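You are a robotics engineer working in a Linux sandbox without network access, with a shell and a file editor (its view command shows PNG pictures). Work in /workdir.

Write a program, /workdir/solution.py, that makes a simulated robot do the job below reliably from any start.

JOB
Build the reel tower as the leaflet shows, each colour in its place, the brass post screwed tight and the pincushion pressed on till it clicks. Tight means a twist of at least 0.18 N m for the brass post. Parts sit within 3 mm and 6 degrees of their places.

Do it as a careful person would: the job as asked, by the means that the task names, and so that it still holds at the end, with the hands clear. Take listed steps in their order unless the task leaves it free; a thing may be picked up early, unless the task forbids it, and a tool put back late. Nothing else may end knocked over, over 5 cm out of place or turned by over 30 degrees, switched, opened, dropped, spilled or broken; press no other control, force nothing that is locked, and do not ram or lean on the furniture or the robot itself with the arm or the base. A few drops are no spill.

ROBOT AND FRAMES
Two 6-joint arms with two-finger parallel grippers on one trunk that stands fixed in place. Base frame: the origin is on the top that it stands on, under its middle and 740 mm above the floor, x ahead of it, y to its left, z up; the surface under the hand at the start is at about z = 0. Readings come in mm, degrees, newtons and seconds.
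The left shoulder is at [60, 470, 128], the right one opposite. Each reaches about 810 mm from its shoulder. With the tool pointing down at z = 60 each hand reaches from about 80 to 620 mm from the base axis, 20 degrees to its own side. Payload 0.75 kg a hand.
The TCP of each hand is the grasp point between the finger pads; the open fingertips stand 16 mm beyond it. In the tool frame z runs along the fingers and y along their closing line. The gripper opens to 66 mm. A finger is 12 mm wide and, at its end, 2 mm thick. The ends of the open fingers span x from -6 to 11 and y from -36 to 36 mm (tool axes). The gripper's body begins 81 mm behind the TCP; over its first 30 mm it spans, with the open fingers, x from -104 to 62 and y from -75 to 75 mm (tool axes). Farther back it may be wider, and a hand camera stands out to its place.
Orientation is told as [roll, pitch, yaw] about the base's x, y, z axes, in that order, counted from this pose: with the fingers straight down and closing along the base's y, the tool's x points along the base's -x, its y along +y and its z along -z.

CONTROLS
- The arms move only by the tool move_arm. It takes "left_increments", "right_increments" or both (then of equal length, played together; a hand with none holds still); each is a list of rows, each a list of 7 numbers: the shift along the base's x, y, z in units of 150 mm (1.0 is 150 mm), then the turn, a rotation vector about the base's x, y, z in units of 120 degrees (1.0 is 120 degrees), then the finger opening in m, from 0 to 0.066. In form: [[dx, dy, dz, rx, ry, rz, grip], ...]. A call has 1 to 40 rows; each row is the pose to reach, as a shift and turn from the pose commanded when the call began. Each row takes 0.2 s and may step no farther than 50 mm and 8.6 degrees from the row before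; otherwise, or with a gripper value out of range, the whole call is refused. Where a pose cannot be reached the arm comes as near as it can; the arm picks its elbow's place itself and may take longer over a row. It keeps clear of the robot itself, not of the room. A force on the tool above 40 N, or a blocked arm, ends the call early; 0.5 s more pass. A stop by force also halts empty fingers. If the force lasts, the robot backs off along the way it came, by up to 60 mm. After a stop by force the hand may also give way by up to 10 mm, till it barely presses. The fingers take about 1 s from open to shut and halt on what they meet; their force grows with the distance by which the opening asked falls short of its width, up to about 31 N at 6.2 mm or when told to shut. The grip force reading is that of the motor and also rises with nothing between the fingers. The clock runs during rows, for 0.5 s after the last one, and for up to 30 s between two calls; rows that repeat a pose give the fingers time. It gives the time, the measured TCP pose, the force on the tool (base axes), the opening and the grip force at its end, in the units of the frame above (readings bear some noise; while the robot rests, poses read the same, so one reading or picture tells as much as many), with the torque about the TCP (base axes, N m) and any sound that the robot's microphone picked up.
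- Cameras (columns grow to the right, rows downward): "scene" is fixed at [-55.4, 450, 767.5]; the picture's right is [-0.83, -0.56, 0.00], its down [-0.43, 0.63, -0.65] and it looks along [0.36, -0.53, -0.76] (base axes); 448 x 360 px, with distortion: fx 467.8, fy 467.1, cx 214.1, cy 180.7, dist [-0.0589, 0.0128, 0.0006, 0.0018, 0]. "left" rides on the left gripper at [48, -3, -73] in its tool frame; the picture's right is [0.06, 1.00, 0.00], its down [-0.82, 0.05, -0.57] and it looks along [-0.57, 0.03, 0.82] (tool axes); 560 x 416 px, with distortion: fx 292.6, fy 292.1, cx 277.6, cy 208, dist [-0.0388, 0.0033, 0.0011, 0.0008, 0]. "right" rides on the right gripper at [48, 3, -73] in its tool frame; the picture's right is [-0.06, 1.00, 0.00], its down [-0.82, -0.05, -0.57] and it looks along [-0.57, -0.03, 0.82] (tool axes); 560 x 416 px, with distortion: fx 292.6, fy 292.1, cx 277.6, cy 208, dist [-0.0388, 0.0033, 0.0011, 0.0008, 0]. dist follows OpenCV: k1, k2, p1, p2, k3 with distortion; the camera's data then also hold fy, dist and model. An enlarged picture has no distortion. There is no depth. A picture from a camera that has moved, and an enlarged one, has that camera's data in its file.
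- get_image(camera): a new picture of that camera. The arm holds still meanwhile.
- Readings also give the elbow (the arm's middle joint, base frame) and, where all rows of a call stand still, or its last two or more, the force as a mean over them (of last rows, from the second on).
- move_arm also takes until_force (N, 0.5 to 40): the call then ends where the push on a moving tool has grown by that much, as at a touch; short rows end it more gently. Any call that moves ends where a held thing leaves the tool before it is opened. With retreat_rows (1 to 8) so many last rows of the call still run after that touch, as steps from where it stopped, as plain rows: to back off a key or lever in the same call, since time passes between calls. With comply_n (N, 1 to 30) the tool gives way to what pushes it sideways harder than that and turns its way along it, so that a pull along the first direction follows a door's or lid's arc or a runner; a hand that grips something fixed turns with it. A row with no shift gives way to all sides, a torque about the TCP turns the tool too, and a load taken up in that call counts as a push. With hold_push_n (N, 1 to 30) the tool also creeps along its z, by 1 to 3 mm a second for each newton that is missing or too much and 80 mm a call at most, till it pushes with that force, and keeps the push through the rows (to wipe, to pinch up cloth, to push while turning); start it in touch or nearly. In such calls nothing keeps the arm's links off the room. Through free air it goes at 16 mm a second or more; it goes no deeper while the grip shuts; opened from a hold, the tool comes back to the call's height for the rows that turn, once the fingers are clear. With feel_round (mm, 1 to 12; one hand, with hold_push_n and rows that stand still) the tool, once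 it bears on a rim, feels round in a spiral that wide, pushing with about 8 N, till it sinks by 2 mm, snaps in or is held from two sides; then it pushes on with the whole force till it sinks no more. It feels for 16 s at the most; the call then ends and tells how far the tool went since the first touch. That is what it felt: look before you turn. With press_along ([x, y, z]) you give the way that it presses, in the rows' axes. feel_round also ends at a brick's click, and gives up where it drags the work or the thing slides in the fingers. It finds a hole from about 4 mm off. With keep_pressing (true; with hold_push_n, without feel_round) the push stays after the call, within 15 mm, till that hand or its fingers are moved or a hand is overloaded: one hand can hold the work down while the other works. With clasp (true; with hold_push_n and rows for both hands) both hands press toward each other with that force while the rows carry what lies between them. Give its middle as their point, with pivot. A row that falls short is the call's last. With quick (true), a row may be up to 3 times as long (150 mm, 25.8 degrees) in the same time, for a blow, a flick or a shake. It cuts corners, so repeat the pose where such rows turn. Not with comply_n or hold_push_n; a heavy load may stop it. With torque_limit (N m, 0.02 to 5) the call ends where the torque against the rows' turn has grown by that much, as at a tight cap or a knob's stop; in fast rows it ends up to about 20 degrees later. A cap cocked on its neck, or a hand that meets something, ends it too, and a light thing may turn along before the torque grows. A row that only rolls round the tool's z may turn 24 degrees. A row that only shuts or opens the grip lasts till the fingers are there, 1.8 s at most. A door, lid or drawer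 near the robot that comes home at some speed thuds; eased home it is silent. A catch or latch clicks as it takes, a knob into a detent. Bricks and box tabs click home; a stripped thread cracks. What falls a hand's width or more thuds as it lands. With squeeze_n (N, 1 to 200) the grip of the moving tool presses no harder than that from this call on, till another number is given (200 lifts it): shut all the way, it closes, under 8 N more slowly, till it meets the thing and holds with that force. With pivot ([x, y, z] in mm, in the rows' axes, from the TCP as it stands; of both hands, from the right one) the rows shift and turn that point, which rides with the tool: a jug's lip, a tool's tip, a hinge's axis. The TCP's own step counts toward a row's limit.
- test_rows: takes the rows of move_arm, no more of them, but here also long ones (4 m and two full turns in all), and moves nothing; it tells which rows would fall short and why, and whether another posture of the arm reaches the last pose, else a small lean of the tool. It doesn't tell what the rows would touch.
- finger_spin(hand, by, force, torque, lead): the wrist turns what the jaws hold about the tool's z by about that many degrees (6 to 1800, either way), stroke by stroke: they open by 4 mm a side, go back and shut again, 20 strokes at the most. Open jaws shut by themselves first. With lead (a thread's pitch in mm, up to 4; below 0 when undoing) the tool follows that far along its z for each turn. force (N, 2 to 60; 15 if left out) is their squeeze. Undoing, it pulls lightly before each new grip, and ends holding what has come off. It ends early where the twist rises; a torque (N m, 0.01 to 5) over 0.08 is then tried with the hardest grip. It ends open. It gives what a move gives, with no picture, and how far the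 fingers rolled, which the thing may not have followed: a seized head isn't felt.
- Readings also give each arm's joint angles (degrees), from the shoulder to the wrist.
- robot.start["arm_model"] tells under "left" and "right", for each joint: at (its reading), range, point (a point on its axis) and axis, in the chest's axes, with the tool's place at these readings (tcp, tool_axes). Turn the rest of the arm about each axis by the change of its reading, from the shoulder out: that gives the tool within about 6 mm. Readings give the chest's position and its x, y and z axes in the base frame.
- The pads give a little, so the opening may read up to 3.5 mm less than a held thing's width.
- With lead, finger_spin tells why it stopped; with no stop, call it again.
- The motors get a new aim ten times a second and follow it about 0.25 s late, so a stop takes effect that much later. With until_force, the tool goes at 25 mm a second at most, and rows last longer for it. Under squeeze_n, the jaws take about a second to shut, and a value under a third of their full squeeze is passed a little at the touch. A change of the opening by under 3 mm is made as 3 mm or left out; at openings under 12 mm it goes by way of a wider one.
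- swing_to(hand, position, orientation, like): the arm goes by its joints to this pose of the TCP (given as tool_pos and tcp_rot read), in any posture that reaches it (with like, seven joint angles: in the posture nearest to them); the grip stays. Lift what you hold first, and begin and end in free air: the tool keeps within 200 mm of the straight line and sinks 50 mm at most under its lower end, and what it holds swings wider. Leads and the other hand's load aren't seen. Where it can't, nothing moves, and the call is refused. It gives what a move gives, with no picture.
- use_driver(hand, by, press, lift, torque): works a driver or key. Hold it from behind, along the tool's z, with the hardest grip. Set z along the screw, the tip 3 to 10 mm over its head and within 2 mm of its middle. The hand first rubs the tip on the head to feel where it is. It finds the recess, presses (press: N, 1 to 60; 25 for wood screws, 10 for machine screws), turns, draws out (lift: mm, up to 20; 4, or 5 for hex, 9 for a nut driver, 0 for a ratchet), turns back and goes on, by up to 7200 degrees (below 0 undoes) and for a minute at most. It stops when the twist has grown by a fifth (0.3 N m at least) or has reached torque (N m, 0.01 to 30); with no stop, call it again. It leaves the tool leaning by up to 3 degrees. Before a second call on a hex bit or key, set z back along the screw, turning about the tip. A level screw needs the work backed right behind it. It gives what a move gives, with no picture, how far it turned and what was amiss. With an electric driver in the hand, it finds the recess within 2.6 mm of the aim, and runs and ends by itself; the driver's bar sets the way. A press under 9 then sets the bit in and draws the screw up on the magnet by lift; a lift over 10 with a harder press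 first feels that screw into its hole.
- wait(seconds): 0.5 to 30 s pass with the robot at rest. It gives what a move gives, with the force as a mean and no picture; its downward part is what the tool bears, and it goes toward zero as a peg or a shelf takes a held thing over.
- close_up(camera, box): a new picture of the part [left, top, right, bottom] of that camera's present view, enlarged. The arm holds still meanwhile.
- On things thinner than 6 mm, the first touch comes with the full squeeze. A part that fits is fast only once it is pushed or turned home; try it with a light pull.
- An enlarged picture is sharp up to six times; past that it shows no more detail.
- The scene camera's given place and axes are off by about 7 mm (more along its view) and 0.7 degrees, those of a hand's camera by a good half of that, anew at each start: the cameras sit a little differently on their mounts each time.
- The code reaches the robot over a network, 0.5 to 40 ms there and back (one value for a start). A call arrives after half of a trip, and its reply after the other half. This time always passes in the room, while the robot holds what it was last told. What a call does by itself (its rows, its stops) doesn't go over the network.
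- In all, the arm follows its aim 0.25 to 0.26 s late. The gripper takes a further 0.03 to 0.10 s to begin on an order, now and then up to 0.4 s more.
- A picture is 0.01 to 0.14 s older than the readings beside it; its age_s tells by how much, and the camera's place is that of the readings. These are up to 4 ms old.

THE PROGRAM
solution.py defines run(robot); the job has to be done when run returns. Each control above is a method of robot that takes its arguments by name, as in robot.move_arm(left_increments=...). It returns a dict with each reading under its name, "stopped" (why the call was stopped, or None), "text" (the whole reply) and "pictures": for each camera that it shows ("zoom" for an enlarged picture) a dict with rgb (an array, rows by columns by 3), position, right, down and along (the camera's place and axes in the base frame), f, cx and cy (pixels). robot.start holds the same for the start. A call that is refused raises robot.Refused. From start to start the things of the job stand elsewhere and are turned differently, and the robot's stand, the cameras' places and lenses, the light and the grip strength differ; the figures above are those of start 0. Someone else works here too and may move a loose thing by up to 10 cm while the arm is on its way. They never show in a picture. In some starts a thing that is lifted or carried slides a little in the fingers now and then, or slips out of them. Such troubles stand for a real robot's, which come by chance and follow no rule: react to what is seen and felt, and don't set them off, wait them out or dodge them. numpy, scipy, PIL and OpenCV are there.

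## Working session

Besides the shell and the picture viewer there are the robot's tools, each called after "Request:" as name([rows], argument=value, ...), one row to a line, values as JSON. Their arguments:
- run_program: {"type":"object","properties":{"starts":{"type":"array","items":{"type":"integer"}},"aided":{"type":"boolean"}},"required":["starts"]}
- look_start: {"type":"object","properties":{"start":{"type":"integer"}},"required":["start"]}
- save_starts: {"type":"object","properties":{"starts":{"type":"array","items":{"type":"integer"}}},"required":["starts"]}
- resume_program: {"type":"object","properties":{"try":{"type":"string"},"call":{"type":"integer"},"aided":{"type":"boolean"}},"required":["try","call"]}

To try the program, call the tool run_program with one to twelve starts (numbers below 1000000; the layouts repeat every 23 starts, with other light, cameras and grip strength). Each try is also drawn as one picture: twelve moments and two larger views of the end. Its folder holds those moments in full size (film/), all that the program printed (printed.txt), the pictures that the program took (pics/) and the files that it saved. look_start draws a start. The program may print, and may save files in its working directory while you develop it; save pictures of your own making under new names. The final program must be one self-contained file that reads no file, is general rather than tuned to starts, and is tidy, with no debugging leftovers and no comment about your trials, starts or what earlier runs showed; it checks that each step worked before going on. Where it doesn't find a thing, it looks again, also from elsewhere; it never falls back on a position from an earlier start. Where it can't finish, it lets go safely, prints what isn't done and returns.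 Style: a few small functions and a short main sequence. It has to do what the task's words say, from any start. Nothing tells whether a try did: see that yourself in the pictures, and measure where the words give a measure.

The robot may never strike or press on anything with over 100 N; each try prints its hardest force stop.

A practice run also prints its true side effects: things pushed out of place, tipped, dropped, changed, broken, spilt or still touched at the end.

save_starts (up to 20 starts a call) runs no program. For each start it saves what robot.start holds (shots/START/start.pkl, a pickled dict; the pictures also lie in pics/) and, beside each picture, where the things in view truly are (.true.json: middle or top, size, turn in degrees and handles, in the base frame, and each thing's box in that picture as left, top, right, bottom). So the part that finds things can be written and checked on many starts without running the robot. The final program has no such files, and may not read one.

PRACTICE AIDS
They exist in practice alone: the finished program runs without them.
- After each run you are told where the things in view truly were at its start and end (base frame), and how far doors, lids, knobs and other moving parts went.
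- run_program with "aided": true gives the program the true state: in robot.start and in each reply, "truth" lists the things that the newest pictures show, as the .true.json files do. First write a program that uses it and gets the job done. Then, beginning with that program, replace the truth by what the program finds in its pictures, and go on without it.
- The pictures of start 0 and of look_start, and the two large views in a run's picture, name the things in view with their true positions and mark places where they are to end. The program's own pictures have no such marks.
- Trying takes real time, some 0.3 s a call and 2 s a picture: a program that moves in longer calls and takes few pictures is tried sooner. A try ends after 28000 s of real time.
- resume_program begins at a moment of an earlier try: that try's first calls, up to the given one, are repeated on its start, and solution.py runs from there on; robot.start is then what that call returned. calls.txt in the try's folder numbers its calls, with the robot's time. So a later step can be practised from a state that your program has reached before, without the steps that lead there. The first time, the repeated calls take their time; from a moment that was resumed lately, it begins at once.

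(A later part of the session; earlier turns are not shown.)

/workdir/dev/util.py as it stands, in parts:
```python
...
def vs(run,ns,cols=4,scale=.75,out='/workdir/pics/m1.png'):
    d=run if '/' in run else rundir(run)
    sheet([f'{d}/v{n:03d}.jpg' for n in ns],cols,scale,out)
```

Request:
run_program(starts=[0,2,9,7])

```text
start 0: the program ran to its end; ended at 1112 s after 650 calls; force stops 0; side effects: none; picture: runs/020_start0/film.png
truly, at the start (base frame, mm): reel peg middle [255.0, 200.0, 40.0], turned -90.0 degrees; silk reel middle [428.0, -194.0, 31.0], turned -130.0 degrees; reel peg middle [255.0, 152.0, 40.0], turned -90.0 degrees; silk reel middle [136.0, -147.0, 13.0], turned -88.0 degrees; reel peg middle [255.0, 104.0, 40.0], turned -90.0 degrees; silk reel middle [483.0, -383.0, 31.0], turned 60.0 degrees; reel peg middle [255.0, 56.0, 40.0], turned -90.0 degrees; silk reel middle [189.0, 34.0, 31.0], turned 8.0 degrees; reel peg middle [310.0, 200.0, 40.0], turned -90.0 degrees; silk reel middle [190.0, -312.0, 31.0], turned -91.0 degrees; reel peg middle [310.0, 152.0, 40.0], turned -90.0 degrees; silk reel middle [356.0, -478.0, 31.0], turned 115.0 degrees; reel peg middle [310.0, 104.0, 40.0], turned -90.0 degrees; silk reel middle [253.0, -505.0, 31.0], turned -154.0 degrees; reel peg middle [310.0, 56.0, 40.0], turned -90.0 degrees; silk reel middle [427.0, -338.0, 31.0], turned -175.0 degrees
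truly, at the end (base frame, mm): reel peg middle [282.0, -87.0, 142.0], turned 115.0 degrees; silk reel middle [247.0, -80.0, 55.0], turned -130.0 degrees; reel peg middle [282.0, -151.0, 142.0], turned -110.0 degrees; silk reel middle [321.0, -57.0, 55.0], turned 30.0 degrees; reel peg middle [246.0, -80.0, 50.0], turned -85.0 degrees; silk reel middle [367.0, -119.0, 55.0], turned 135.0 degrees; reel peg middle [246.0, -159.0, 50.0], turned -103.0 degrees; silk reel middle [322.0, -183.0, 55.0], turned -22.0 degrees; reel peg middle [337.0, -120.0, 142.0], turned -20.0 degrees; silk reel middle [247.0, -159.0, 55.0], turned -75.0 degrees; reel peg middle [321.0, -56.0, 50.0], turned -75.0 degrees; silk reel middle [282.0, -87.0, 144.0], turned -128.0 degrees; reel peg middle [367.0, -120.0, 50.0], turned -104.0 degrees; silk reel middle [338.0, -120.0, 144.0], turned 133.0 degrees; reel peg middle [321.0, -183.0, 50.0], turned -101.0 degrees; silk reel middle [282.0, -151.0, 144.0], turned -131.0 degrees
Trying again: the column does not go in.
The tower is built.

start 2: the program ran to its end; ended at 1523 s after 918 calls; force stops 3, the hardest at 53 N; side effects: none; picture: runs/020_start2/film.png
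truly, at the start (base frame, mm): reel peg middle [255.0, 200.0, 40.0], turned -90.0 degrees; silk reel middle [285.0, -3.0, 31.0], turned 35.0 degrees; reel peg middle [255.0, 152.0, 40.0], turned -90.0 degrees; reel peg middle [255.0, 104.0, 40.0], turned -90.0 degrees; silk reel middle [385.0, -482.0, 31.0], turned -14.0 degrees; reel peg middle [255.0, 56.0, 40.0], turned -90.0 degrees; reel peg middle [310.0, 200.0, 40.0], turned -90.0 degrees; silk reel middle [217.0, -438.0, 31.0], turned -172.0 degrees; reel peg middle [310.0, 152.0, 40.0], turned -90.0 degrees; silk reel middle [418.0, -390.0, 31.0], turned 55.0 degrees; reel peg middle [310.0, 104.0, 40.0], turned -90.0 degrees; silk reel middle [220.0, -502.0, 31.0], turned 28.0 degrees; reel peg middle [310.0, 56.0, 40.0], turned -90.0 degrees; silk reel middle [470.0, -282.0, 31.0], turned -18.0 degrees; tower column middle [417.0, -72.0, 67.0], turned -2.0 degrees; upper tier middle [311.0, 279.0, 14.0], turned 78.0 degrees
truly, at the end (base frame, mm): reel peg middle [255.0, 200.0, 40.0], turned -90.0 degrees; silk reel middle [246.0, -81.0, 55.0], turned 19.0 degrees; reel peg middle [255.0, 152.0, 40.0], turned -90.0 degrees; silk reel middle [321.0, -55.0, 55.0], turned 120.0 degrees; silk reel middle [368.0, -120.0, 55.0], turned 42.0 degrees; silk reel middle [320.0, -183.0, 55.0], turned -165.0 degrees; reel peg middle [310.0, 200.0, 40.0], turned -90.0 degrees; silk reel middle [246.0, -160.0, 55.0], turned -127.0 degrees; silk reel middle [416.0, -379.0, 31.0], turned 30.0 degrees; reel peg middle [367.0, -120.0, 50.0], turned -104.0 degrees; silk reel middle [220.0, -502.0, 31.0], turned 28.0 degrees; silk reel middle [470.0, -282.0, 31.0], turned -18.0 degrees; tower column middle [104.0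, -234.0, 46.0], turned -114.0 degrees; upper tier middle [130.0, -257.0, 29.0], turned -177.0 degrees; brass post middle [144.0, -291.0, 20.0], turned -14.0 degrees; tower pincushion middle [577.0, -392.0, 16.0], turned 152.0 degrees
Trying again: the yellow reel is not where it was.
Trying again: the column does not go in.
Trying again: the brass post does not get tight.
Trying again: the brass post does not go in.
Trying again: the right arm was stopped: stopped in row 7 (right hand): the force on the tool passed its limit at 53 N (the readings are from after the stop); the commanded pose is now the measured one.
Trying again: the right arm was stopped: stopped in row 8 (right hand): the force on the tool passed its limit at 40 N (the readings are from after the stop); the commanded pose is now the measured one.
Trying again: the fingers missed the brass post.
Trying again: the fingers missed the brass post.
Trying again: the fingers missed the brass post.
Trying again: the fingers missed the brass post.
Stopping: the brass post cannot be fitted.
Not fitted: brass post, peg for the white reel, peg for the pink reel, peg for the purple reel, white reel, pink reel, purple reel, pincushion.

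start 9: the program ran to its end; ended at 417 s after 285 calls; force stops 0; side effects: pressed on wallx- with the arm or base; picture: runs/020_start9/film.png
truly, at the start (base frame, mm): reel peg middle [255.0, 300.0, 40.0], turned -90.0 degrees; silk reel middle [486.0, -217.0, 31.0], turned 179.0 degrees; reel peg middle [255.0, 252.0, 40.0], turned -90.0 degrees; silk reel middle [221.0, -301.0, 31.0], turned -173.0 degrees; reel peg middle [255.0, 204.0, 40.0], turned -90.0 degrees; silk reel middle [333.0, -424.0, 22.0], turned 177.0 degrees; silk reel middle [244.0, 106.0, 31.0], turned 45.0 degrees; reel peg middle [310.0, 300.0, 40.0], turned -90.0 degrees; silk reel middle [128.0, -302.0, 13.0], turned -95.0 degrees; reel peg middle [310.0, 252.0, 40.0], turned -90.0 degrees; silk reel middle [489.0, -301.0, 31.0], turned 131.0 degrees; reel peg middle [310.0, 204.0, 40.0], turned -90.0 degrees; silk reel middle [192.0, -370.0, 31.0], turned 77.0 degrees; reel peg middle [310.0, 156.0, 40.0], turned -90.0 degrees; silk reel middle [420.0, -33.0, 31.0], turned 46.0 degrees; tower column middle [436.0, 115.0, 67.0], turned 151.0 degrees
truly, at the end (base frame, mm): reel peg middle [255.0, 300.0, 40.0], turned -90.0 degrees; silk reel middle [246.0, 20.0, 55.0], turned 164.0 degrees; reel peg middle [255.0, 252.0, 40.0], turned -90.0 degrees; silk reel middle [320.0, 44.0, 55.0], turned -159.0 degrees; reel peg middle [246.0, 19.0, 50.0], turned -105.0 degrees; silk reel middle [367.0, -20.0, 55.0], turned -138.0 degrees; reel peg middle [246.0, -60.0, 50.0], turned -105.0 degrees; silk reel middle [322.0, -84.0, 55.0], turned 30.0 degrees; reel peg middle [310.0, 300.0, 40.0], turned -90.0 degrees; silk reel middle [128.0, -302.0, 13.0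], turned -95.0 degrees; reel peg middle [321.0, 44.0, 50.0], turned -103.0 degrees; silk reel middle [489.0, -301.0, 31.0], turned 131.0 degrees; reel peg middle [367.0, -20.0, 50.0], turned -89.0 degrees; silk reel middle [192.0, -370.0, 31.0], turned 77.0 degrees; reel peg middle [321.0, -84.0, 50.0], turned 147.0 degrees; silk reel middle [420.0, -33.0, 31.0], turned 46.0 degrees
Trying again: the right arm was stopped: stopped in row 15 (right hand): the arm was blocked (upper arm on something outside); the commanded pose is now the measured one.
Trying again: the right arm was stopped: stopped in row 18 (right hand): the arm was blocked (upper arm on something outside); the commanded pose is now the measured one.
Trying again: the right arm was stopped: stopped in row 3 (right hand): the arm was blocked (upper arm on something outside); the commanded pose is now the measured one.
Trying again: the right arm was stopped: stopped in row 3 (right hand): the arm was blocked (upper arm on something outside); the commanded pose is now the measured one.
Trying again: the right arm was stopped: stopped in row 3 (right hand): the arm was blocked (upper arm on something outside); the commanded pose is now the measured one.
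Trying again: the right arm was stopped: stopped in row 3 (right hand): the arm was blocked (upper arm on something outside); the commanded pose is now the measured one.
Trying again: the right arm was stopped: stopped in row 3 (right hand): the arm was blocked (upper arm on something outside); the commanded pose is now the measured one.
Trying again: the right arm was stopped: stopped in row 3 (right hand): the arm was blocked (upper arm on something outside); the commanded pose is now the measured one.
Trying again: the right arm was stopped: stopped in row 3 (right hand): the arm was blocked (upper arm on something outside); the commanded pose is now the measured one.
Stopping: the blue reel cannot be fitted.
Not fitted: blue reel, column, tier, brass post, peg for the white reel, peg for the pink reel, peg for the purple reel, white reel, pink reel, purple reel, pincushion.

start 7: the program ran to its end; ended at 694 s after 366 calls; force stops 0; side effects: none; picture: runs/020_start7/film.png
truly, at the start (base frame, mm): reel peg middle [255.0, 250.0, 40.0], turned -90.0 degrees; silk reel middle [332.0, -259.0, 31.0], turned -99.0 degrees; reel peg middle [255.0, 202.0, 40.0], turned -90.0 degrees; silk reel middle [176.0, -27.0, 31.0], turned 150.0 degrees; reel peg middle [255.0, 154.0, 40.0], turned -90.0 degrees; silk reel middle [299.0, -484.0, 13.0], turned -2.0 degrees; reel peg middle [255.0, 106.0, 40.0], turned -90.0 degrees; reel peg middle [310.0, 250.0, 40.0], turned -90.0 degrees; silk reel middle [178.0, -224.0, 31.0], turned -145.0 degrees; reel peg middle [310.0, 202.0, 40.0], turned -90.0 degrees; silk reel middle [441.0, -410.0, 31.0], turned -175.0 degrees; reel peg middle [310.0, 154.0, 40.0], turned -90.0 degrees; silk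 reel middle [162.0, -145.0, 22.0], turned -87.0 degrees; reel peg middle [310.0, 106.0, 40.0], turned -90.0 degrees; silk reel middle [433.0, -57.0, 31.0], turned 124.0 degrees; tower column middle [424.0, -188.0, 67.0], turned 137.0 degrees
truly, at the end (base frame, mm): reel peg middle [255.0, 250.0, 40.0], turned -90.0 degrees; silk reel middle [332.0, -259.0, 31.0], turned -99.0 degrees; reel peg middle [255.0, 202.0, 40.0], turned -90.0 degrees; silk reel middle [176.0, -27.0, 31.0], turned 150.0 degrees; reel peg middle [246.0, -59.0, 37.0], turned -178.0 degrees; silk reel middle [299.0, -484.0, 13.0], turned -2.0 degrees; reel peg middle [246.0, -109.0, 50.0], turned -111.0 degrees; silk reel middle [197.0, -289.0, 31.0], turned 28.0 degrees; reel peg middle [310.0, 250.0, 40.0], turned -90.0 degrees; silk reel middle [178.0, -224.0, 31.0], turned -145.0 degrees; reel peg middle [321.0, -6.0, 50.0], turned -101.0 degrees; silk reel middle [441.0, -410.0, 31.0], turned -175.0 degrees; reel peg middle [367.0, -70.0, 50.0], turned 8.0 degrees; silk reel middle [162.0, -145.0, 22.0], turned -87.0 degrees; reel peg middle [321.0, -134.0, 50.0], turned -85.0 degrees; silk reel middle [433.0, -57.0, 31.0], turned 124.0 degrees
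Trying again: the peg for the yellow reel is not seen where it was put.
Trying again: the peg for the red reel is not seen where it was put.
Trying again: no hand can get at the peg for the red reel.
Trying again: no hand can get at the peg for the red reel.
Trying again: no hand can get at the peg for the red reel.
Trying again: no hand can get at the peg for the red reel.
Trying again: no hand can get at the peg for the red reel.
Trying again: no hand can get at the peg for the red reel.
Trying again: no hand can get at the peg for the red reel.
Trying again: no hand can get at the peg for the red reel.
Stopping: the peg for the red reel cannot be fitted.
Not fitted: peg for the red reel, green reel, blue reel, yellow reel, red reel, orange reel, column, tier, brass post, peg for the white reel, peg for the pink reel, peg for the purple reel, white reel, pink reel, purple reel, pincushion.
```

View /workdir/runs/020_start0/film.png

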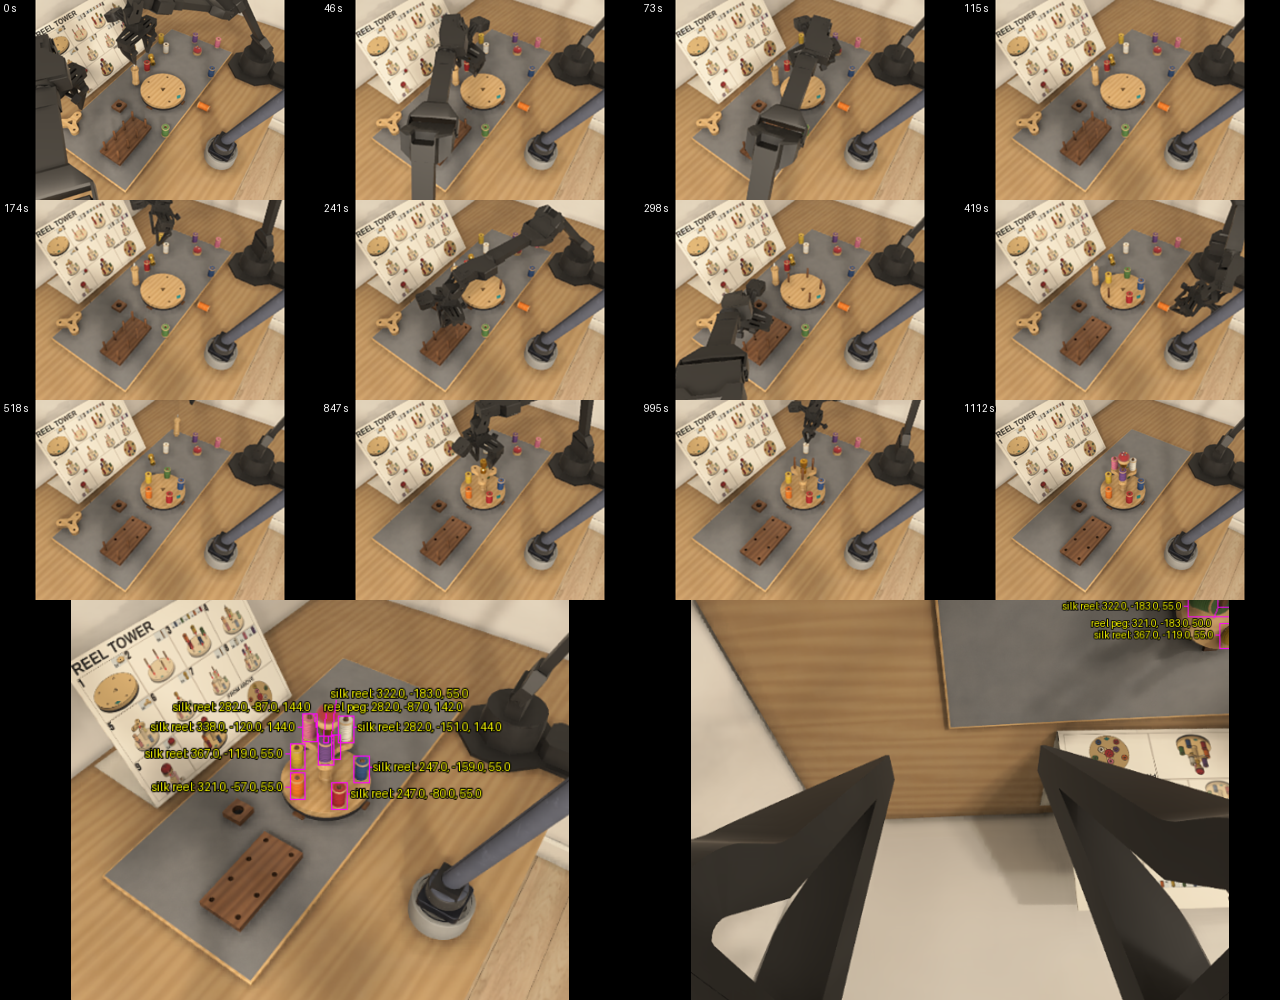

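```bash
cd /workdir; grep -v '^    line' runs/020_start0/dev.txt | cut -c1-170 | head -150
```

```text
   v1 foot 1.0 [ 292.91 -108.93   35.5 ] [-0.89  0.16  0.19  0.17  0.16]
   v2 foot 1.0 [ 298.15 -117.55   35.97] [-0.68  0.16  0.19  0.16  0.15]
   v3 foot 0.99 [ 300.81 -119.54   34.26] [-0.94  0.16  0.19  0.17  0.17]
   v4 foot 1.0 [ 301.89 -123.27   34.29] [-0.89  0.15  0.19  0.16  0.16]
   v5 foot 1.0 [ 300.63 -123.5    34.75] [-0.87  0.16  0.19  0.16  0.16]
   v6 foot 1.0 [ 300.49 -123.71   34.61] [-0.88  0.16  0.2   0.17  0.15]
   v7 foot 1.0 [ 300.29 -123.57   34.52] [-0.45  0.16  0.19  0.14  0.11]
   v8 foot 1.0 [ 300.53 -124.4    34.73] [-0.75  0.16  0.19  0.16  0.16]
   v9 foot 0.83 [ 302.69 -118.28   27.97] [-0.95  0.16  0.19  0.17  0.17]
   v10 foot 0.96 [ 298.1  -123.05   36.04] [-0.93  0.16  0.2   0.17  0.16]
   v11 foot 0.94 [ 297.52 -117.8    31.93] [-0.93  0.16  0.2   0.17  0.17]
   v12 foot 0.96 [ 295.52 -120.9    34.61] [-1.    0.17  0.2   0.16  0.17]
   v13 foot 0.94 [ 295.54 -120.88   35.11] [-0.91  0.16  0.19  0.16  0.17]
   v14 foot 0.95 [ 296.15 -121.29   34.87] [-0.84  0.17  0.19  0.17  0.17]
   v15 foot 0.99 [ 296.67 -120.6    35.1 ] [-0.88  0.17  0.18  0.17  0.17]
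   found block 0.82 [393.  28.  18.] [ 0.   -0.01  1.  ]
   found peg rack 0.61 [282. 127.  15.] [-0. -0.  1.]
   found tier 0.76 [486. 183.  17.] [ 0.   -0.01  1.  ]
   found pincushion 0.71 [ 304. -412.   25.] [0.01 0.05 1.  ]
   found brass post 0.6 [ 440. -250.   21.] [ 0.71 -0.7   0.06]
   found orange reel 0.58 [ 134. -147.    9.] [1.   0.03 0.04]
   found purple reel 0.55 [ 353. -480.   30.] [-0.01 -0.02  1.  ]
   found white reel 0.55 [ 424. -339.   30.] [-0. -0.  1.]
   found red reel 0.51 [ 425. -195.   32.] [ 0.02 -0.02  1.  ]
   found yellow reel 0.5 [ 480. -384.   30.] [-0.01 -0.    1.  ]
   found column 0.44 [412. -98.  66.] [0. 0. 1.]
   v16,v17 inspect column 0.57 [-0.2  0.   1.   0.1 -0.  60.1]
   found green reel 0.43 [188.  32.  29.] [0.02 0.02 1.  ]
   v18,v19 inspect green reel 0.60 [-1.3  3.   1.8  1.5 -1.2 -0. ]
   found pink reel 0.41 [ 249. -506.   30.] [ 0.   -0.01  1.  ]
   v20,v21 inspect pink reel 0.50 [ 1.  -0.2  0.4 -0.2 -0.3 -0. ]
   found blue reel 0.39 [ 187. -312.   28.] [0.01 0.01 1.  ]
   v22,v23 inspect blue reel 0.71 [ 0.9  0.6  2.4  0.8 -0.8  0. ]
== peg for the green reel try 0 # 87 t 188.4 cpu 64
   v24,v25 inspect peg for the green reel 0.72 [-0.   4.  -4.4 -0.5  0.   0. ]
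  plan  peg for the green reel 1.7 right 12 [65. 44. 56.  0. 68.  5.] [ 48.   5. 116.   1.  46.   3.] at [309.  60.  35.] [0.   0.01 1.  ]
   v26 peg for the green reel 0.97 [-0.7 -1.8  1.5 -0.4  0.4 -0. ]
   gripped # 96 t 198.8 F [5.4, 10.2, -0.3] w 6.7 31.3  
   v27 foot 0.99 [ 0.9  0.  -1.2 -0.   0.   0. ]
   v28 peg for the green reel 0.98 [-0.5 -0.5  1.5 -0.5  0.7  0. ]
   v29 foot 0.99 [-0.   0.1 -0.   0.   0.   0. ]
   push 0 sunk 3.6 off [-0.3 -0.3 -3.6] # 103 t 206.7 F [-0.1, 0.0, 3.1] w 6.7 31.0  
   home 0 left -1.5 # 104 t 207.8 F [0.7, 1.4, 3.2] w 6.7 30.9  
   v30 peg for the green reel 0.87 [ 0.5  0.5 -1.3 -0.1  0.2  0. ]
== peg for the blue reel try 0 # 109 t 211.7 cpu 65
   v31,v32 inspect peg for the blue reel 0.47 [-1.2  2.7 -2.7 -0.9  0.2  0. ]
  plan  peg for the blue reel 1.8 right 12 [69. 39. 65.  3. 64. -7.] [ 59.   1. 121.   2.  45.  -2.] at [253.  59.  36.] [0.   0.01 1.  ]
   v33 peg for the blue reel 1.00 [-0.5 -0.8  1.1  0.1 -0.  -0. ]
   gripped # 117 t 220.3 F [-0.5, -2.3, 0.7] w 6.7 31.3  
   v34 foot 0.97 [ 0.1  0.4 -1.3 -0.   0.  -0. ]
   v35 peg for the blue reel 0.98 [-1.1 -1.5  0.9 -1.4  1.1  0. ]
   v36 foot 0.89 [-0.1  0.1  0.2  0.   0.   0. ]
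   push 0 sunk 3.7 off [-0.6 -0.2 -3.7] # 124 t 227.8 F [-1.0, -1.5, 2.5] w 6.7 30.7  
   home 0 left -0.4 # 125 t 228.8 F [0.6, 2.1, 2.8] w 6.7 30.7  
   v37 peg for the blue reel 0.87 [ 0.2  0.5 -0.8 -0.2  0.1  0. ]
== peg for the yellow reel try 0 # 130 t 232.7 cpu 67
   v38,v39 inspect peg for the yellow reel 0.58 [-2.9 -0.3 -0.2 -2.   0.9 -0. ]
  plan  peg for the yellow reel 3.4 right 24 [67. 45. 54. -2. 58.  8.] [ 49.  12. 108.  -2.  35.   6.] at [307. 104.  39.] [0.02 0.03 1.  ]
   v40 peg for the yellow reel 0.90 [ 0.2 -0.2  0.9 -0.2  0.3 -0. ]
   gripped # 137 t 241.1 F [-4.4, -8.2, 0.2] w 6.7 30.8  
   v41 foot 1.00 [ 1.6  0.8 -1.4 -0.   0.  -0. ]
   v42 peg for the yellow reel 1.00 [ 0.9  1.3 -0.7  0.2 -0.4 -0.2]
   v43 foot 1.00 [0.2 0.1 0.  0.  0.  0. ]
   push 0 sunk 1.8 off [-0.2 -0.3 -1.8] # 143 t 247.9 F [-4.0, -5.8, 6.7] w 6.7 31.1  
   push 8 sunk 2.0 off [ 0.  -0.1 -2. ] # 144 t 249.1 F [0.2, 1.5, 6.0] w 6.7 30.7  
   v 44
   v45 foot 1.00 [-0.1 -0.1  0.3 -0.   0.   0. ]
   v46 peg for the yellow reel 0.98 [ 0.1  0.3 -0.   0.5 -0.1  0.1]
   v47 foot 1.00 [ 0.1  0.2 -0.   0.   0.   0. ]
   push 0 sunk 2.8 off [ 1.2  0.2 -2.8] # 153 t 255.2 F [-1.1, 0.8, 3.7] w 6.7 30.9  
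   push 8 sunk 5.6 off [ 0.7  0.4 -5.6] # 154 t 256.3 F [0.6, 1.2, 3.0] w 6.7 31.2  
   home 0 left -0.0 # 155 t 257.2 F [1.2, 1.5, 4.1] w 6.7 30.8  
   v48 peg for the yellow reel 0.96 [ 0.3  0.2 -1.3 -0.8  0.8 -0. ]
== peg for the red reel try 0 # 160 t 261.2 cpu 69
   v49,v50 inspect peg for the red reel 0.60 [-0.3  5.7 -5.7  0.1 -0.1  0. ]
  plan  peg for the red reel 1.7 right 12 [72. 51. 43. -1. 73. 12.] [ 65.  12. 105.   0.  50.   5.] at [254. 109.  34.] [-0. -0.  1.]
   v51 peg for the red reel 0.90 [-0.2 -2.9  3.7  0.2 -0.1 -0. ]
   gripped # 168 t 269.6 F [-2.2, -7.7, 0.5] w 6.7 30.9  
   v52 foot 0.96 [-0.2  0.7 -1.6  0.   0.1 -0.1]
   v53 peg for the red reel 0.98 [-2.1 -3.5 -0.8 -3.6  1.2 -0.1]
   v54 foot 1.00 [-0. -0. -0.  0.  0.  0.]
   push 0 sunk 4.3 off [ 0.4  0.7 -4.3] # 176 t 278.8 F [-0.9, -1.9, 0.1] w 6.7 30.8  
   home 0 left -1.2 # 177 t 279.7 F [0.8, 2.7, 3.7] w 6.7 31.3  
   v55 peg for the red reel 0.89 [ 0.2  0.6 -0.5 -0.5  0.2  0. ]
== peg for the orange reel try 0 # 182 t 283.7 cpu 70
   v56,v57 inspect peg for the orange reel 0.63 [-1.5  2.5 -1.5 -2.   0.9 -0. ]
  plan  peg for the orange reel 2.8 left 12 [ 48.  10. 113.   9.  47. -36.] [64. 43. 54. -2. 71.  2.] at [308. 155.  38.] [0.01 0.03 1.  ]
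   v58 peg for the orange reel 0.51 [ 1.9 -5.2 -1.6  0.  -1.2  0.2]
   gripped # 190 t 297.4 F [0.1, 1.1, 4.0] w 6.7 30.8  
   v59 foot 0.83 [ 1.3 -0.9 -0.7  0.1 -0.1  0. ]
   v60 peg for the orange reel 0.66 [ 0.5 -1.1  0.8  0.1 -0.1  0. ]
   v61 foot 0.88 [-0.  -0.1 -0.   0.   0.   0. ]
   push 0 sunk 5.1 off [-0.9  0.5 -5.1] # 196 t 304.1 F [-1.1, 1.9, 1.4] w 6.7 30.5  
   home 0 left 6.9 # 197 t 305.1 F [4.1, -6.9, 0.7] w 6.7 31.0  
   home 5 left -3.2 # 198 t 306.0 F [-2.1, 4.3, 0.5] w 6.7 31.5  
   v62 peg for the orange reel 0.83 [ 0.4 -0.8 -2.2  0.3  0.3  0. ]
== green reel try 0 # 203 t 310.0 cpu 71
   v63,v64 inspect green reel 0.48 [ 1.7 -1.9 -0.8 -0.2 -0.  -0. ]
  plan  green reel 0.2 right 0 [75. 38. 68.  2. 73. -0.] [ 47.  12. 105.   2.  62.   2.] at [188.  32.  30.] [-0.  0.  1.]
   v65 green reel 0.97 [-1.8  1.4  0.8  0.1 -0.   0. ]
   gripped # 212 t 326.0 F [-1.4, -5.2, 2.8] w 24.7 31.0  
   v66 foot 0.97 [ 0.7 -0.6 -0.9 -0.  -0.  -0. ]
   v67 green reel 0.92 [ 2.3  0.9  3.9  0.8 -0.6  0.4]
   v68 peg for the green reel 0.91 [ 0.2  0.5 -0.1 -0.1  0.   0. ]
   push 0 sunk 5.5 off [ 0.  -0.8 -5.5] # 221 t 334.8 F [-2.5, -2.9, 0.5] w 24.7 31.1  
   home 0 left -0.2 # 222 t 336.8 F [-0.4, -0.7, 10.9] w 24.7 31.2  
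   v69 green reel 0.97 [0.4 0.  0.1 0.  0.  0. ]
== blue reel try 0 # 227 t 340.8 cpu 73
   v70,v71 inspect blue reel 0.69 [ 0.  -0.2  0.4 -0.  -0.   0. ]
  plan  blue reel 0.2 right 0 [ 50. -16. 146.   2.  50.   5.] [ 59.   8. 111.   2.  60.  -1.] at [ 188. -312.   31.] [-0. -0.  1.]
   v72 blue reel 0.98 [-0.1  0.3 -0.3  0.   0.   0. ]
   gripped # 234 t 350.4 F [-1.3, -0.5, 5.2] w 24.2 31.4  
   v73 foot 0.94 [-0.2 -0.5 -0.9  0.   0.  -0. ]
   v74 blue reel 0.94 [ 0.6 -0.4  0.5  0.2  0.1  0.2]
   v75 peg for the blue reel 0.88 [ 0.4  0.3 -0.1  0.1 -0.2  0. ]
   push 0 sunk 4.8 off [ 0.1 -0.1 -4.8] # 241 t 357.3 F [-2.3, -0.8, 0.1] w 24.2 30.3  
   home 0 left -0.4 # 242 t 359.2 F [0.8, 0.0, 13.4] w 24.2 30.5  
   v76 blue reel 0.97 [ 0.7 -0.7 -0.5 -0.1 -0.1  0. ]
== yellow reel try 0 # 247 t 363.2 cpu 75
   v77,v78 inspect yellow reel 0.56 [0.3 0.2 1.9 0.1 0.4 0. ]
  plan  yellow reel 1.4 right 0 [11. 21. 97.  2. 61. 55.] [48. 27. 83.  2. 71. 18.] at [ 480. -384.   31.] [-0. -0.  1.]
   v79 yellow reel 0.87 [ 0.2 -0.5 -1.  -0.2  0.  -0. ]
   gripped # 254 t 373.4 F [-1.3, -0.1, 2.3] w 24.2 31.1  
   v80 foot 0.93 [ 1.1 -0.3 -1.  -0.  -0.  -0. ]
   v81 yellow reel 0.88 [ 0.2  0.5 -0.4  0.1 -0.  -0.1]
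   v82 peg for the yellow reel 0.84 [ 0.1 -0.1 -0.1  0.5 -0.3 -0. ]
   push 0 sunk 6.7 off [-0.2 -0.8 -6.7] # 261 t 381.5 F [-3.6, -3.3, 1.0] w 24.2 31.5  
   home 0 left -0.1 # 262 t 383.5 F [1.7, 1.5, 11.5] w 24.2 31.0  
   v83 yellow reel 0.95 [-0.6  0.9 -0.1  0.3 -0.1 -0. ]
== red reel try 0 # 267 t 387.5 cpu 78
   v84,v85 inspect red reel 0.64 [ 1.5  0.4 -0.8 -1.  -1.1 -0. ]
  plan  red reel 0.4 right 0 [ 36.  27.  88.   2.  64. -24.] [64. 20. 93.  2. 66.  4.] at [ 426. -194.   31.] [-0. -0.  1.]
   v86 red reel 0.95 [-0.8  0.3 -0.3  0.   0.1  0. ]
   gripped # 274 t 395.6 F [-0.3, -0.3, 5.8] w 24.5 31.2  
   v87 foot 0.97 [-0.2  0.6 -1.3  0.1  0.1  0. ]
   v88 red reel 0.96 [ 1.   0.   1.3 -0.  -0.1  0.2]
   v89 peg for the red reel 0.90 [ 0.2  0.  -0.1  0.6 -0.4  0. ]
   push 0 sunk 6.2 off [-0.4 -0.3 -6.2] # 280 t 402.1 F [-1.2, -2.9, 0.5] w 24.5 30.7  
   home 0 left -0.5 # 281 t 404.1 F [0.3, 0.5, 10.6] w 24.5 30.9  
   v90 red reel 0.93 [ 0.7  0.7 -0.1  0.1 -0.   0. ]
== orange reel try 0 # 286 t 408.1 cpu 80
   v91,v92 inspect orange reel 0.63 [-0.5  0.2  4.5 -0.   1.3  0.2]
  plan  orange reel 12.0 right 54 [100.  14. 126. -43.  56. -51.] [ 74.  48.  61. -43. 100. 123.] at [ 133. -147.   13.] [1.   0.03 0.01]
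   v93 orange reel 0.98 [ 0.4 -0.4 -1.5 -0.   1.2  0.3]
   gripped # 293 t 421.4 F [-0.9, 1.1, 3.5] w 24.0 30.9  
   v94 foot 1.00 [ 1.2 -0.6 -0.4  0.1 -0.   0. ]
   v95 orange reel 0.95 [-0.2 -0.1 -0.5 -0.2 -0.6  0.2]
   v96 peg for the orange reel 0.84 [ 0.7 -0.2  0.6  0.7  0.9 -0. ]
   push 0 sunk 7.0 off [ 0.3 -1.6 -7. ] # 301 t 436.8 F [-1.5, -6.4, 0.8] w 24.0 30.7  
   home 0 left 1.5 # 302 t 438.9 F [0.9, 4.0, 9.9] w 24.0 31.5  
```

```bash
cd /workdir && cat > dev/sec.sh <<'EOF'
#!/bin/bash
# usage: sec.sh rundir 'start pattern' nlines
grep -v '^    line' runs/$1/dev.txt | grep -m1 -A${3:-40} -- "$2" | sed -E 's/ +/ /g; s/\[ /[/g; s/peg for the/peg/; s/-0\. /0 /g; s/-0\.\]/0]/' | cut -c1-${4:-150}
EOF
chmod +x dev/sec.sh; dev/sec.sh 020_start0 '== column' 130 190
```

```text
== column try 0 # 307 t 442.9 cpu 84
 v98,v99 inspect column 0.57 [0. -0.1 0.1 0. 0 -0.1]
 plan column 0.5 right 0 [46. 34. 64. 2. 81. 13.] [55. 15. 92. 2. 72. -35.] at [412. -98. 67.] [0 0 1.]
 v100 column 0.73 [-0.3 -0.3 -0.7 0 0.1 0.3]
 gripped # 315 t 457.4 F [-3.0, -3.5, 1.8] w 25.7 31.2 
 v101 foot 1.00 [0.2 0.1 -1.2 0 0. 0. ]
 v102 column 0.70 [-0.4 0.6 1.7 0.1 -0.2 1.2]
 v103 foot 0.99 [-0.1 0. 0. 0. 0. 0. ]
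 push 0 sunk 1.7 off [-0.6 0.8 -1.7] # 328 t 470.0 F [-4.1, -3.9, 6.4] w 25.7 31.3 
 push 8 sunk 1.7 off [-0.5 0.9 -1.7] # 329 t 471.1 F [-2.9, -3.3, 7.8] w 25.7 31.3 
 v 104
 v105 foot 1.00 [0. 0.1 0.2 0 0. 0. ]
 v106 column 0.68 [0. -0.1 0.1 0 0. 0.3]
 v107 foot 0.98 [-0.1 0.1 0.1 0. 0. 0. ]
 push 0 sunk 1.7 off [0 0.2 -1.7] # 337 t 476.6 F [-4.5, -5.5, 5.2] w 25.7 30.9 
 push 8 sunk 1.7 off [0 0.4 -1.7] # 338 t 477.7 F [-2.5, -4.2, 7.1] w 25.7 31.0 
 v 108
 v109 foot 0.99 [0. -0.1 0.2 0 0 0. ]
 v110 column 0.67 [0 -0.1 0. 0 0. -0.2]
 v111 foot 0.99 [-0.1 0 0 0. 0. 0. ]
 push 0 sunk 2.1 off [-0.3 -0.9 -2.1] # 345 t 482.1 F [-3.9, -5.6, 4.8] w 25.4 30.9 
 push 8 sunk 2.1 off [-0.2 -0.7 -2.1] # 346 t 483.3 F [-3.5, -3.9, 6.7] w 25.4 31.0 
 v 112
 v113 foot 1.00 [-0.2 0 -0.2 0 0. 0. ]
 v114 column 0.66 [-0.1 -0.3 0. -0.2 0.1 0 ]
 v115 foot 1.00 [-0.1 0. 0. 0. 0. 0. ]
 push 0 sunk 1.8 off [-0.4 -1.2 -1.8] # 353 t 487.6 F [-4.2, -5.2, 5.8] w 25.4 30.6 
 push 8 sunk 1.8 off [-0.3 -1.1 -1.8] # 354 t 488.8 F [-2.2, -2.5, 7.1] w 25.4 30.9 
 v 116
 v117 foot 0.99 [0.3 0.3 0. 0 0. 0. ]
 v118 column 0.67 [0 -0.1 0. 0 0. 0.1]
 v119 foot 0.98 [-0.1 0. 0. 0. 0. 0. ]
 push 0 sunk 2.0 off [-0.3 -1.1 -2. ] # 361 t 493.3 F [-3.5, -6.1, 6.4] w 25.4 30.9 
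 push 8 sunk 2.0 off [-0.2 -1. -2. ] # 362 t 494.5 F [-2.7, -4.0, 6.2] w 25.4 31.0 
 v 120
 v121 foot 0.97 [0.2 0. 0.1 0 0. 0 ]
 v122 column 0.67 [-0.1 -0.7 0. -0.4 0.1 0.1]
 v123 foot 0.98 [-0.1 0. 0.1 0. 0. 0. ]
 push 0 sunk 2.2 off [-0.8 -0.9 -2.2] # 371 t 500.4 F [-3.3, -5.4, 5.1] w 25.4 31.1 
 push 8 sunk 2.2 off [-0.5 -0.8 -2.2] # 372 t 501.6 F [-2.9, -4.9, 6.0] w 25.4 31.4 
 v 124
TROUBLE the column does not go in
 v125 column 0.73 [-0.1 0. 0.1 0. 0. -0.4]
 home 2 left -1.6 # 381 t 511.7 F [0.9, 0.3, 3.2] w 25.4 30.9 
 v126 column 0.76 [-1.5 0.9 -1.6 0.2 0.1 -0.5]
== column try 1 # 386 t 515.6 cpu 93
 v127,v128 inspect column 0.62 [-0.2 -0.2 0.5 0.1 -0.2 28.8]
 plan column 0.3 right 0 [-1. 11. 101. 2. 67. 1.] [55. 16. 92. 2. 72. -5.] at [449. -470. 66.] [0. 0 1.]
 v129 column 0.82 [-0.1 0. -0.6 -0.1 0.1 -1.9]
 gripped # 393 t 526.5 F [0.8, 0.4, 4.7] w 25.4 30.7 
 v130 foot 0.98 [1. 0.1 -1.5 0 0 0 ]
 v131 column 0.68 [0.9 1.2 1.3 0 -0.4 -0.4]
 v132 foot 1.00 [0 0.1 0.1 0. 0. 0. ]
 push 0 sunk 4.6 off [-0.3 -0.3 -4.6] # 404 t 537.7 F [-1.7, -2.9, 0.7] w 25.4 31.6 
 home 0 left -0.5 # 405 t 538.6 F [4.7, 6.2, -1.0] w 25.4 31.4 
 v133 column 0.80 [-0.2 0.1 -1.5 0. 0. 0.8]
== tier try 0 # 410 t 542.6 cpu 97
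 v134,v135 inspect tier 0.81 [0.8 -0.4 1.1 -0.8 -0.1 0.3]
 plan tier 9.6 left 24 [36. 20. 106. -11. 31. 17.] [70. 36. 59. -6. 62. 9.] at [487. 183. 18.] [0 0.01 1. ]
 v136 tier 0.98 [1.3 1.2 0. 0.1 0 0.1]
 gripped # 418 t 554.9 F [-3.3, 4.7, 2.1] w 29.5 30.7 
 v137 foot 0.96 [0.6 -1.3 -0.2 -0.1 0 0. ]
 v138 tier 0.96 [0.2 -0.7 0.2 0.1 0.5 0.2]
 v139 column 0.73 [0.5 -0.4 0 0.5 0.1 -0.5]
 push 0 sunk 4.2 off [0.1 0.1 -4.2] # 427 t 564.4 F [-0.5, 0.8, 1.5] w 29.5 30.6 
 home 0 left -0.8 # 428 t 565.3 F [4.8, -10.7, 0.9] w 29.5 30.9 
 v140 tier 0.85 [-0.5 -0.2 -0.9 -0.4 -0.1 0.1]
== brass post try 0 # 433 t 569.3 cpu 99
 v141,v142 inspect brass post 0.64 [0.9 0.8 0.8 0.3 0.4 0.3]
 plan brass post 34.6 right -56 [16. 35. 83. 29. 79. -129.] [77. 14. 130. -32. 84. -24.] at [441. -249. 21.] [0.72 -0.7 0.05]
 v143 brass post 0.92 [-2.8 1.1 0.3 -0.1 -0.1 -0.2]
 gripped # 443 t 592.4 F [-2.1, -0.9, 3.5] w 25.0 30.6 
 v144 brass post 0.88 [-0.2 1.8 0.3 -0.2 0. 0.1]
 home 2 left -0.9 # 449 t 600.3 F [0.5, 1.6, 1.1] w 25.0 31.4 
 v145 brass post 0.88 [-0.7 1.2 -1.3 0.1 0. 0 ]
== brass post try 1 # 454 t 604.3 cpu 106
 v146,v147 inspect brass post 0.52 [0.9 2.7 -1. 0 0.1 0. ]
 plan brass post 0.2 right 0 [45. -16. 143. 2. 52. 0] [55. 12. 85. 2. 81. -6.] at [211. -317. 37.] [0. 0 1.]
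 v148 brass post 0.89 [-0.7 -0.9 0.3 -0.1 0. 0. ]
 gripped # 461 t 614.5 F [0.9, 0.6, 8.4] w 25.0 30.7 
 v149 foot 0.97 [0.7 -0.5 -0.7 0 0 0. ]
 v150 brass post 0.94 [0.1 0.6 1.7 -0.1 -0.5 0. ]
 v151 column 0.87 [0.1 0 0. -0.7 -0.3 0. ]
 push 0 sunk 5.7 off [-0.1 0.6 -5.7] # 468 t 621.8 F [-1.1, -3.2, -1.2] w 25.0 30.5 
 spin # 470 t 713.6 F [3.0, 3.3, 0.9] w 65.5 0.1 {'fingers rolled': 631.0, 'strokes': 7}
 spin # 473 t 776.5 F [-0.8, -2.2, -0.7] w 59.3 0.0 {'fingers rolled': 240.0, 'strokes': 6}
 spin # 476 t 846.8 F [0.2, 1.0, 0.8] w 60.2 0.1 {'fingers rolled': 720.0, 'strokes': 6}
 spin # 479 t 878.8 F [-0.2, -1.0, -1.3] w 40.1 0.1 the twist at the wrist rose to the torque asked for {'fingers rolled': 192.0, 'strokes': 4}
 spin # 482 t 896.4 F [-0.4, -0.5, 0.0] w 39.4 0.1 the twist at the wrist rose to the torque asked for {'fingers rolled': 61.0, 'strokes': 2}
 v152 brass post 0.84 [0. -0.9 -0.9 0.6 0.3 0. ]
== peg white reel try 0 # 486 t 899.5 cpu 109
 v153,v154 inspect peg white reel 0.52 [-1. 4.7 -2.9 1.1 -0.5 0. ]
 plan peg white reel 3.5 right 24 [72. 51. 46. 3. 58. -4.] [53. -8. 116. 5. 48. -9.] at [253. 156. 36.] [-0.01 -0.02 1. ]
 v155 peg white reel 0.99 [-0.3 0 1.6 -1.1 0.4 0 ]
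 gripped # 495 t 911.7 F [-2.3, -6.0, -0.1] w 6.7 31.2 
 v156 foot 1.00 [0.9 0.1 -1. 0 0 0 ]
 v157 peg white reel 1.00 [-1.3 -2.6 1.6 -2. 0.3 -0.1]
 v158 tier 0.93 [0.9 2.5 0.6 -0.2 0 -1.8]
 push 0 sunk 5.1 off [0. -0.3 -5.1] # 501 t 920.0 F [-2.1, -2.0, 0.2] w 6.7 30.7 
 home 0 left -0.5 # 502 t 920.7 F [3.3, 5.7, 1.6] w 6.7 30.9 
 v159 peg white reel 0.98 [-0.2 0.2 -0.7 -0.9 0.5 0 ]
== peg pink reel try 0 # 507 t 924.7 cpu 110
 v160,v161 inspect peg pink reel 0.70 [-2.3 1.9 -1.2 -2.1 0.8 0 ]
 plan peg pink reel 9.9 right 44 [68. 56. 41. 9. 41. -11.] [34. 27. 75. 42. 96. -116.] at [308. 202. 38.] [0.01 0.04 1. ]
 v162 peg pink reel 0.97 [-0.3 0.1 2.2 0.3 -0.3 0. ]
 gripped # 516 t 934.9 F [-6.1, -12.8, 0.5] w 6.7 31.1 
 v163 foot 1.00 [0 0.3 0.1 0. 0 0. ]
 v164 peg pink reel 0.98 [0.9 1.4 0.5 0.9 -1.2 -0.2]
 v165 tier 0.73 [-2.1 -0.7 0.2 -0.1 -0.5 -0.1]
 push 0 sunk 5.1 off [0.3 -0.2 -5.1] # 523 t 943.9 F [-2.6, -1.8, 1.2] w 6.7 30.7 
 home 0 left -0.1 # 524 t 944.6 F [7.2, 5.6, -0.2] w 6.7 31.5 
 v166 peg pink reel 1.00 [0 -0.1 -0.7 -0.3 -0.6 0. ]
== peg purple reel try 0 # 529 t 948.6 cpu 112
 v167,v168 inspect peg purple reel 0.69 [-2.1 1.9 -1. -2.1 0.6 0 ]
 plan peg purple reel 4.9 left 24 [63. 14. 109. -16. 75. 141.] [67. 34. 57. 3. 66. -13.] at [253. 203. 38.] [0.01 0.04 1. ]
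 v169 peg purple reel 0.95 [2.9 -1. 0. 0.4 -0.6 0.1]
 gripped # 540 t 969.1 F [0.6, -1.5, 3.4] w 6.7 30.9 
 v170 foot 1.00 [0. -1.2 -0.7 0 0. 0. ]
 v171 peg purple reel 0.98 [0.4 0.5 2. 1.1 1.1 -0.4]
 v172 tier 0.77 [1.9 -1.3 0.3 0.5 0.9 -0.7]
 push 0 sunk 2.4 off [0.3 0 -2.4] # 547 t 979.3 F [-3.6, 7.4, 2.0] w 6.7 31.0 
 push 8 sunk 3.6 off [0.1 -0.3 -3.6] # 548 t 980.5 F [-1.1, 0.8, 6.3] w 6.7 31.2 
 home 0 left -0.1 # 549 t 981.4 F [5.7, -11.4, 1.0] w 6.7 31.0 
 v173 peg purple reel 0.88 [-0.9 -0.5 -1.5 0.8 -0.3 0 ]
== white reel try 0 # 554 t 985.4 cpu 114
 v174,v175 inspect white reel 0.63 [0.7 0.1 0.8 0. 0.1 0. ]
 plan white reel 3.2 right 12 [20. 8. 118. 0. 41. 5.] [55. 0. 104. 2. 64. -4.] at [425. -339. 31.] [0 0 1.]
 v176 white reel 0.94 [0.5 0. -0.2 0 -0.1 0 ]
 gripped # 562 t 998.2 F [0.2, 0.5, 5.5] w 24.5 31.3 
 v177 foot 1.00 [0.6 -0.5 -0.4 0 0 -0.1]
 v178 white reel 0.89 [0.5 -0.2 0 0.2 0.1 0.2]
```

```bash
cd /workdir && python3 -c "
import sys; sys.path.insert(0,'dev')
from util import *
vs('020_start0',[17,99,100,102,104,128,129,131],4,.8)"
```

```text
(no output)
```

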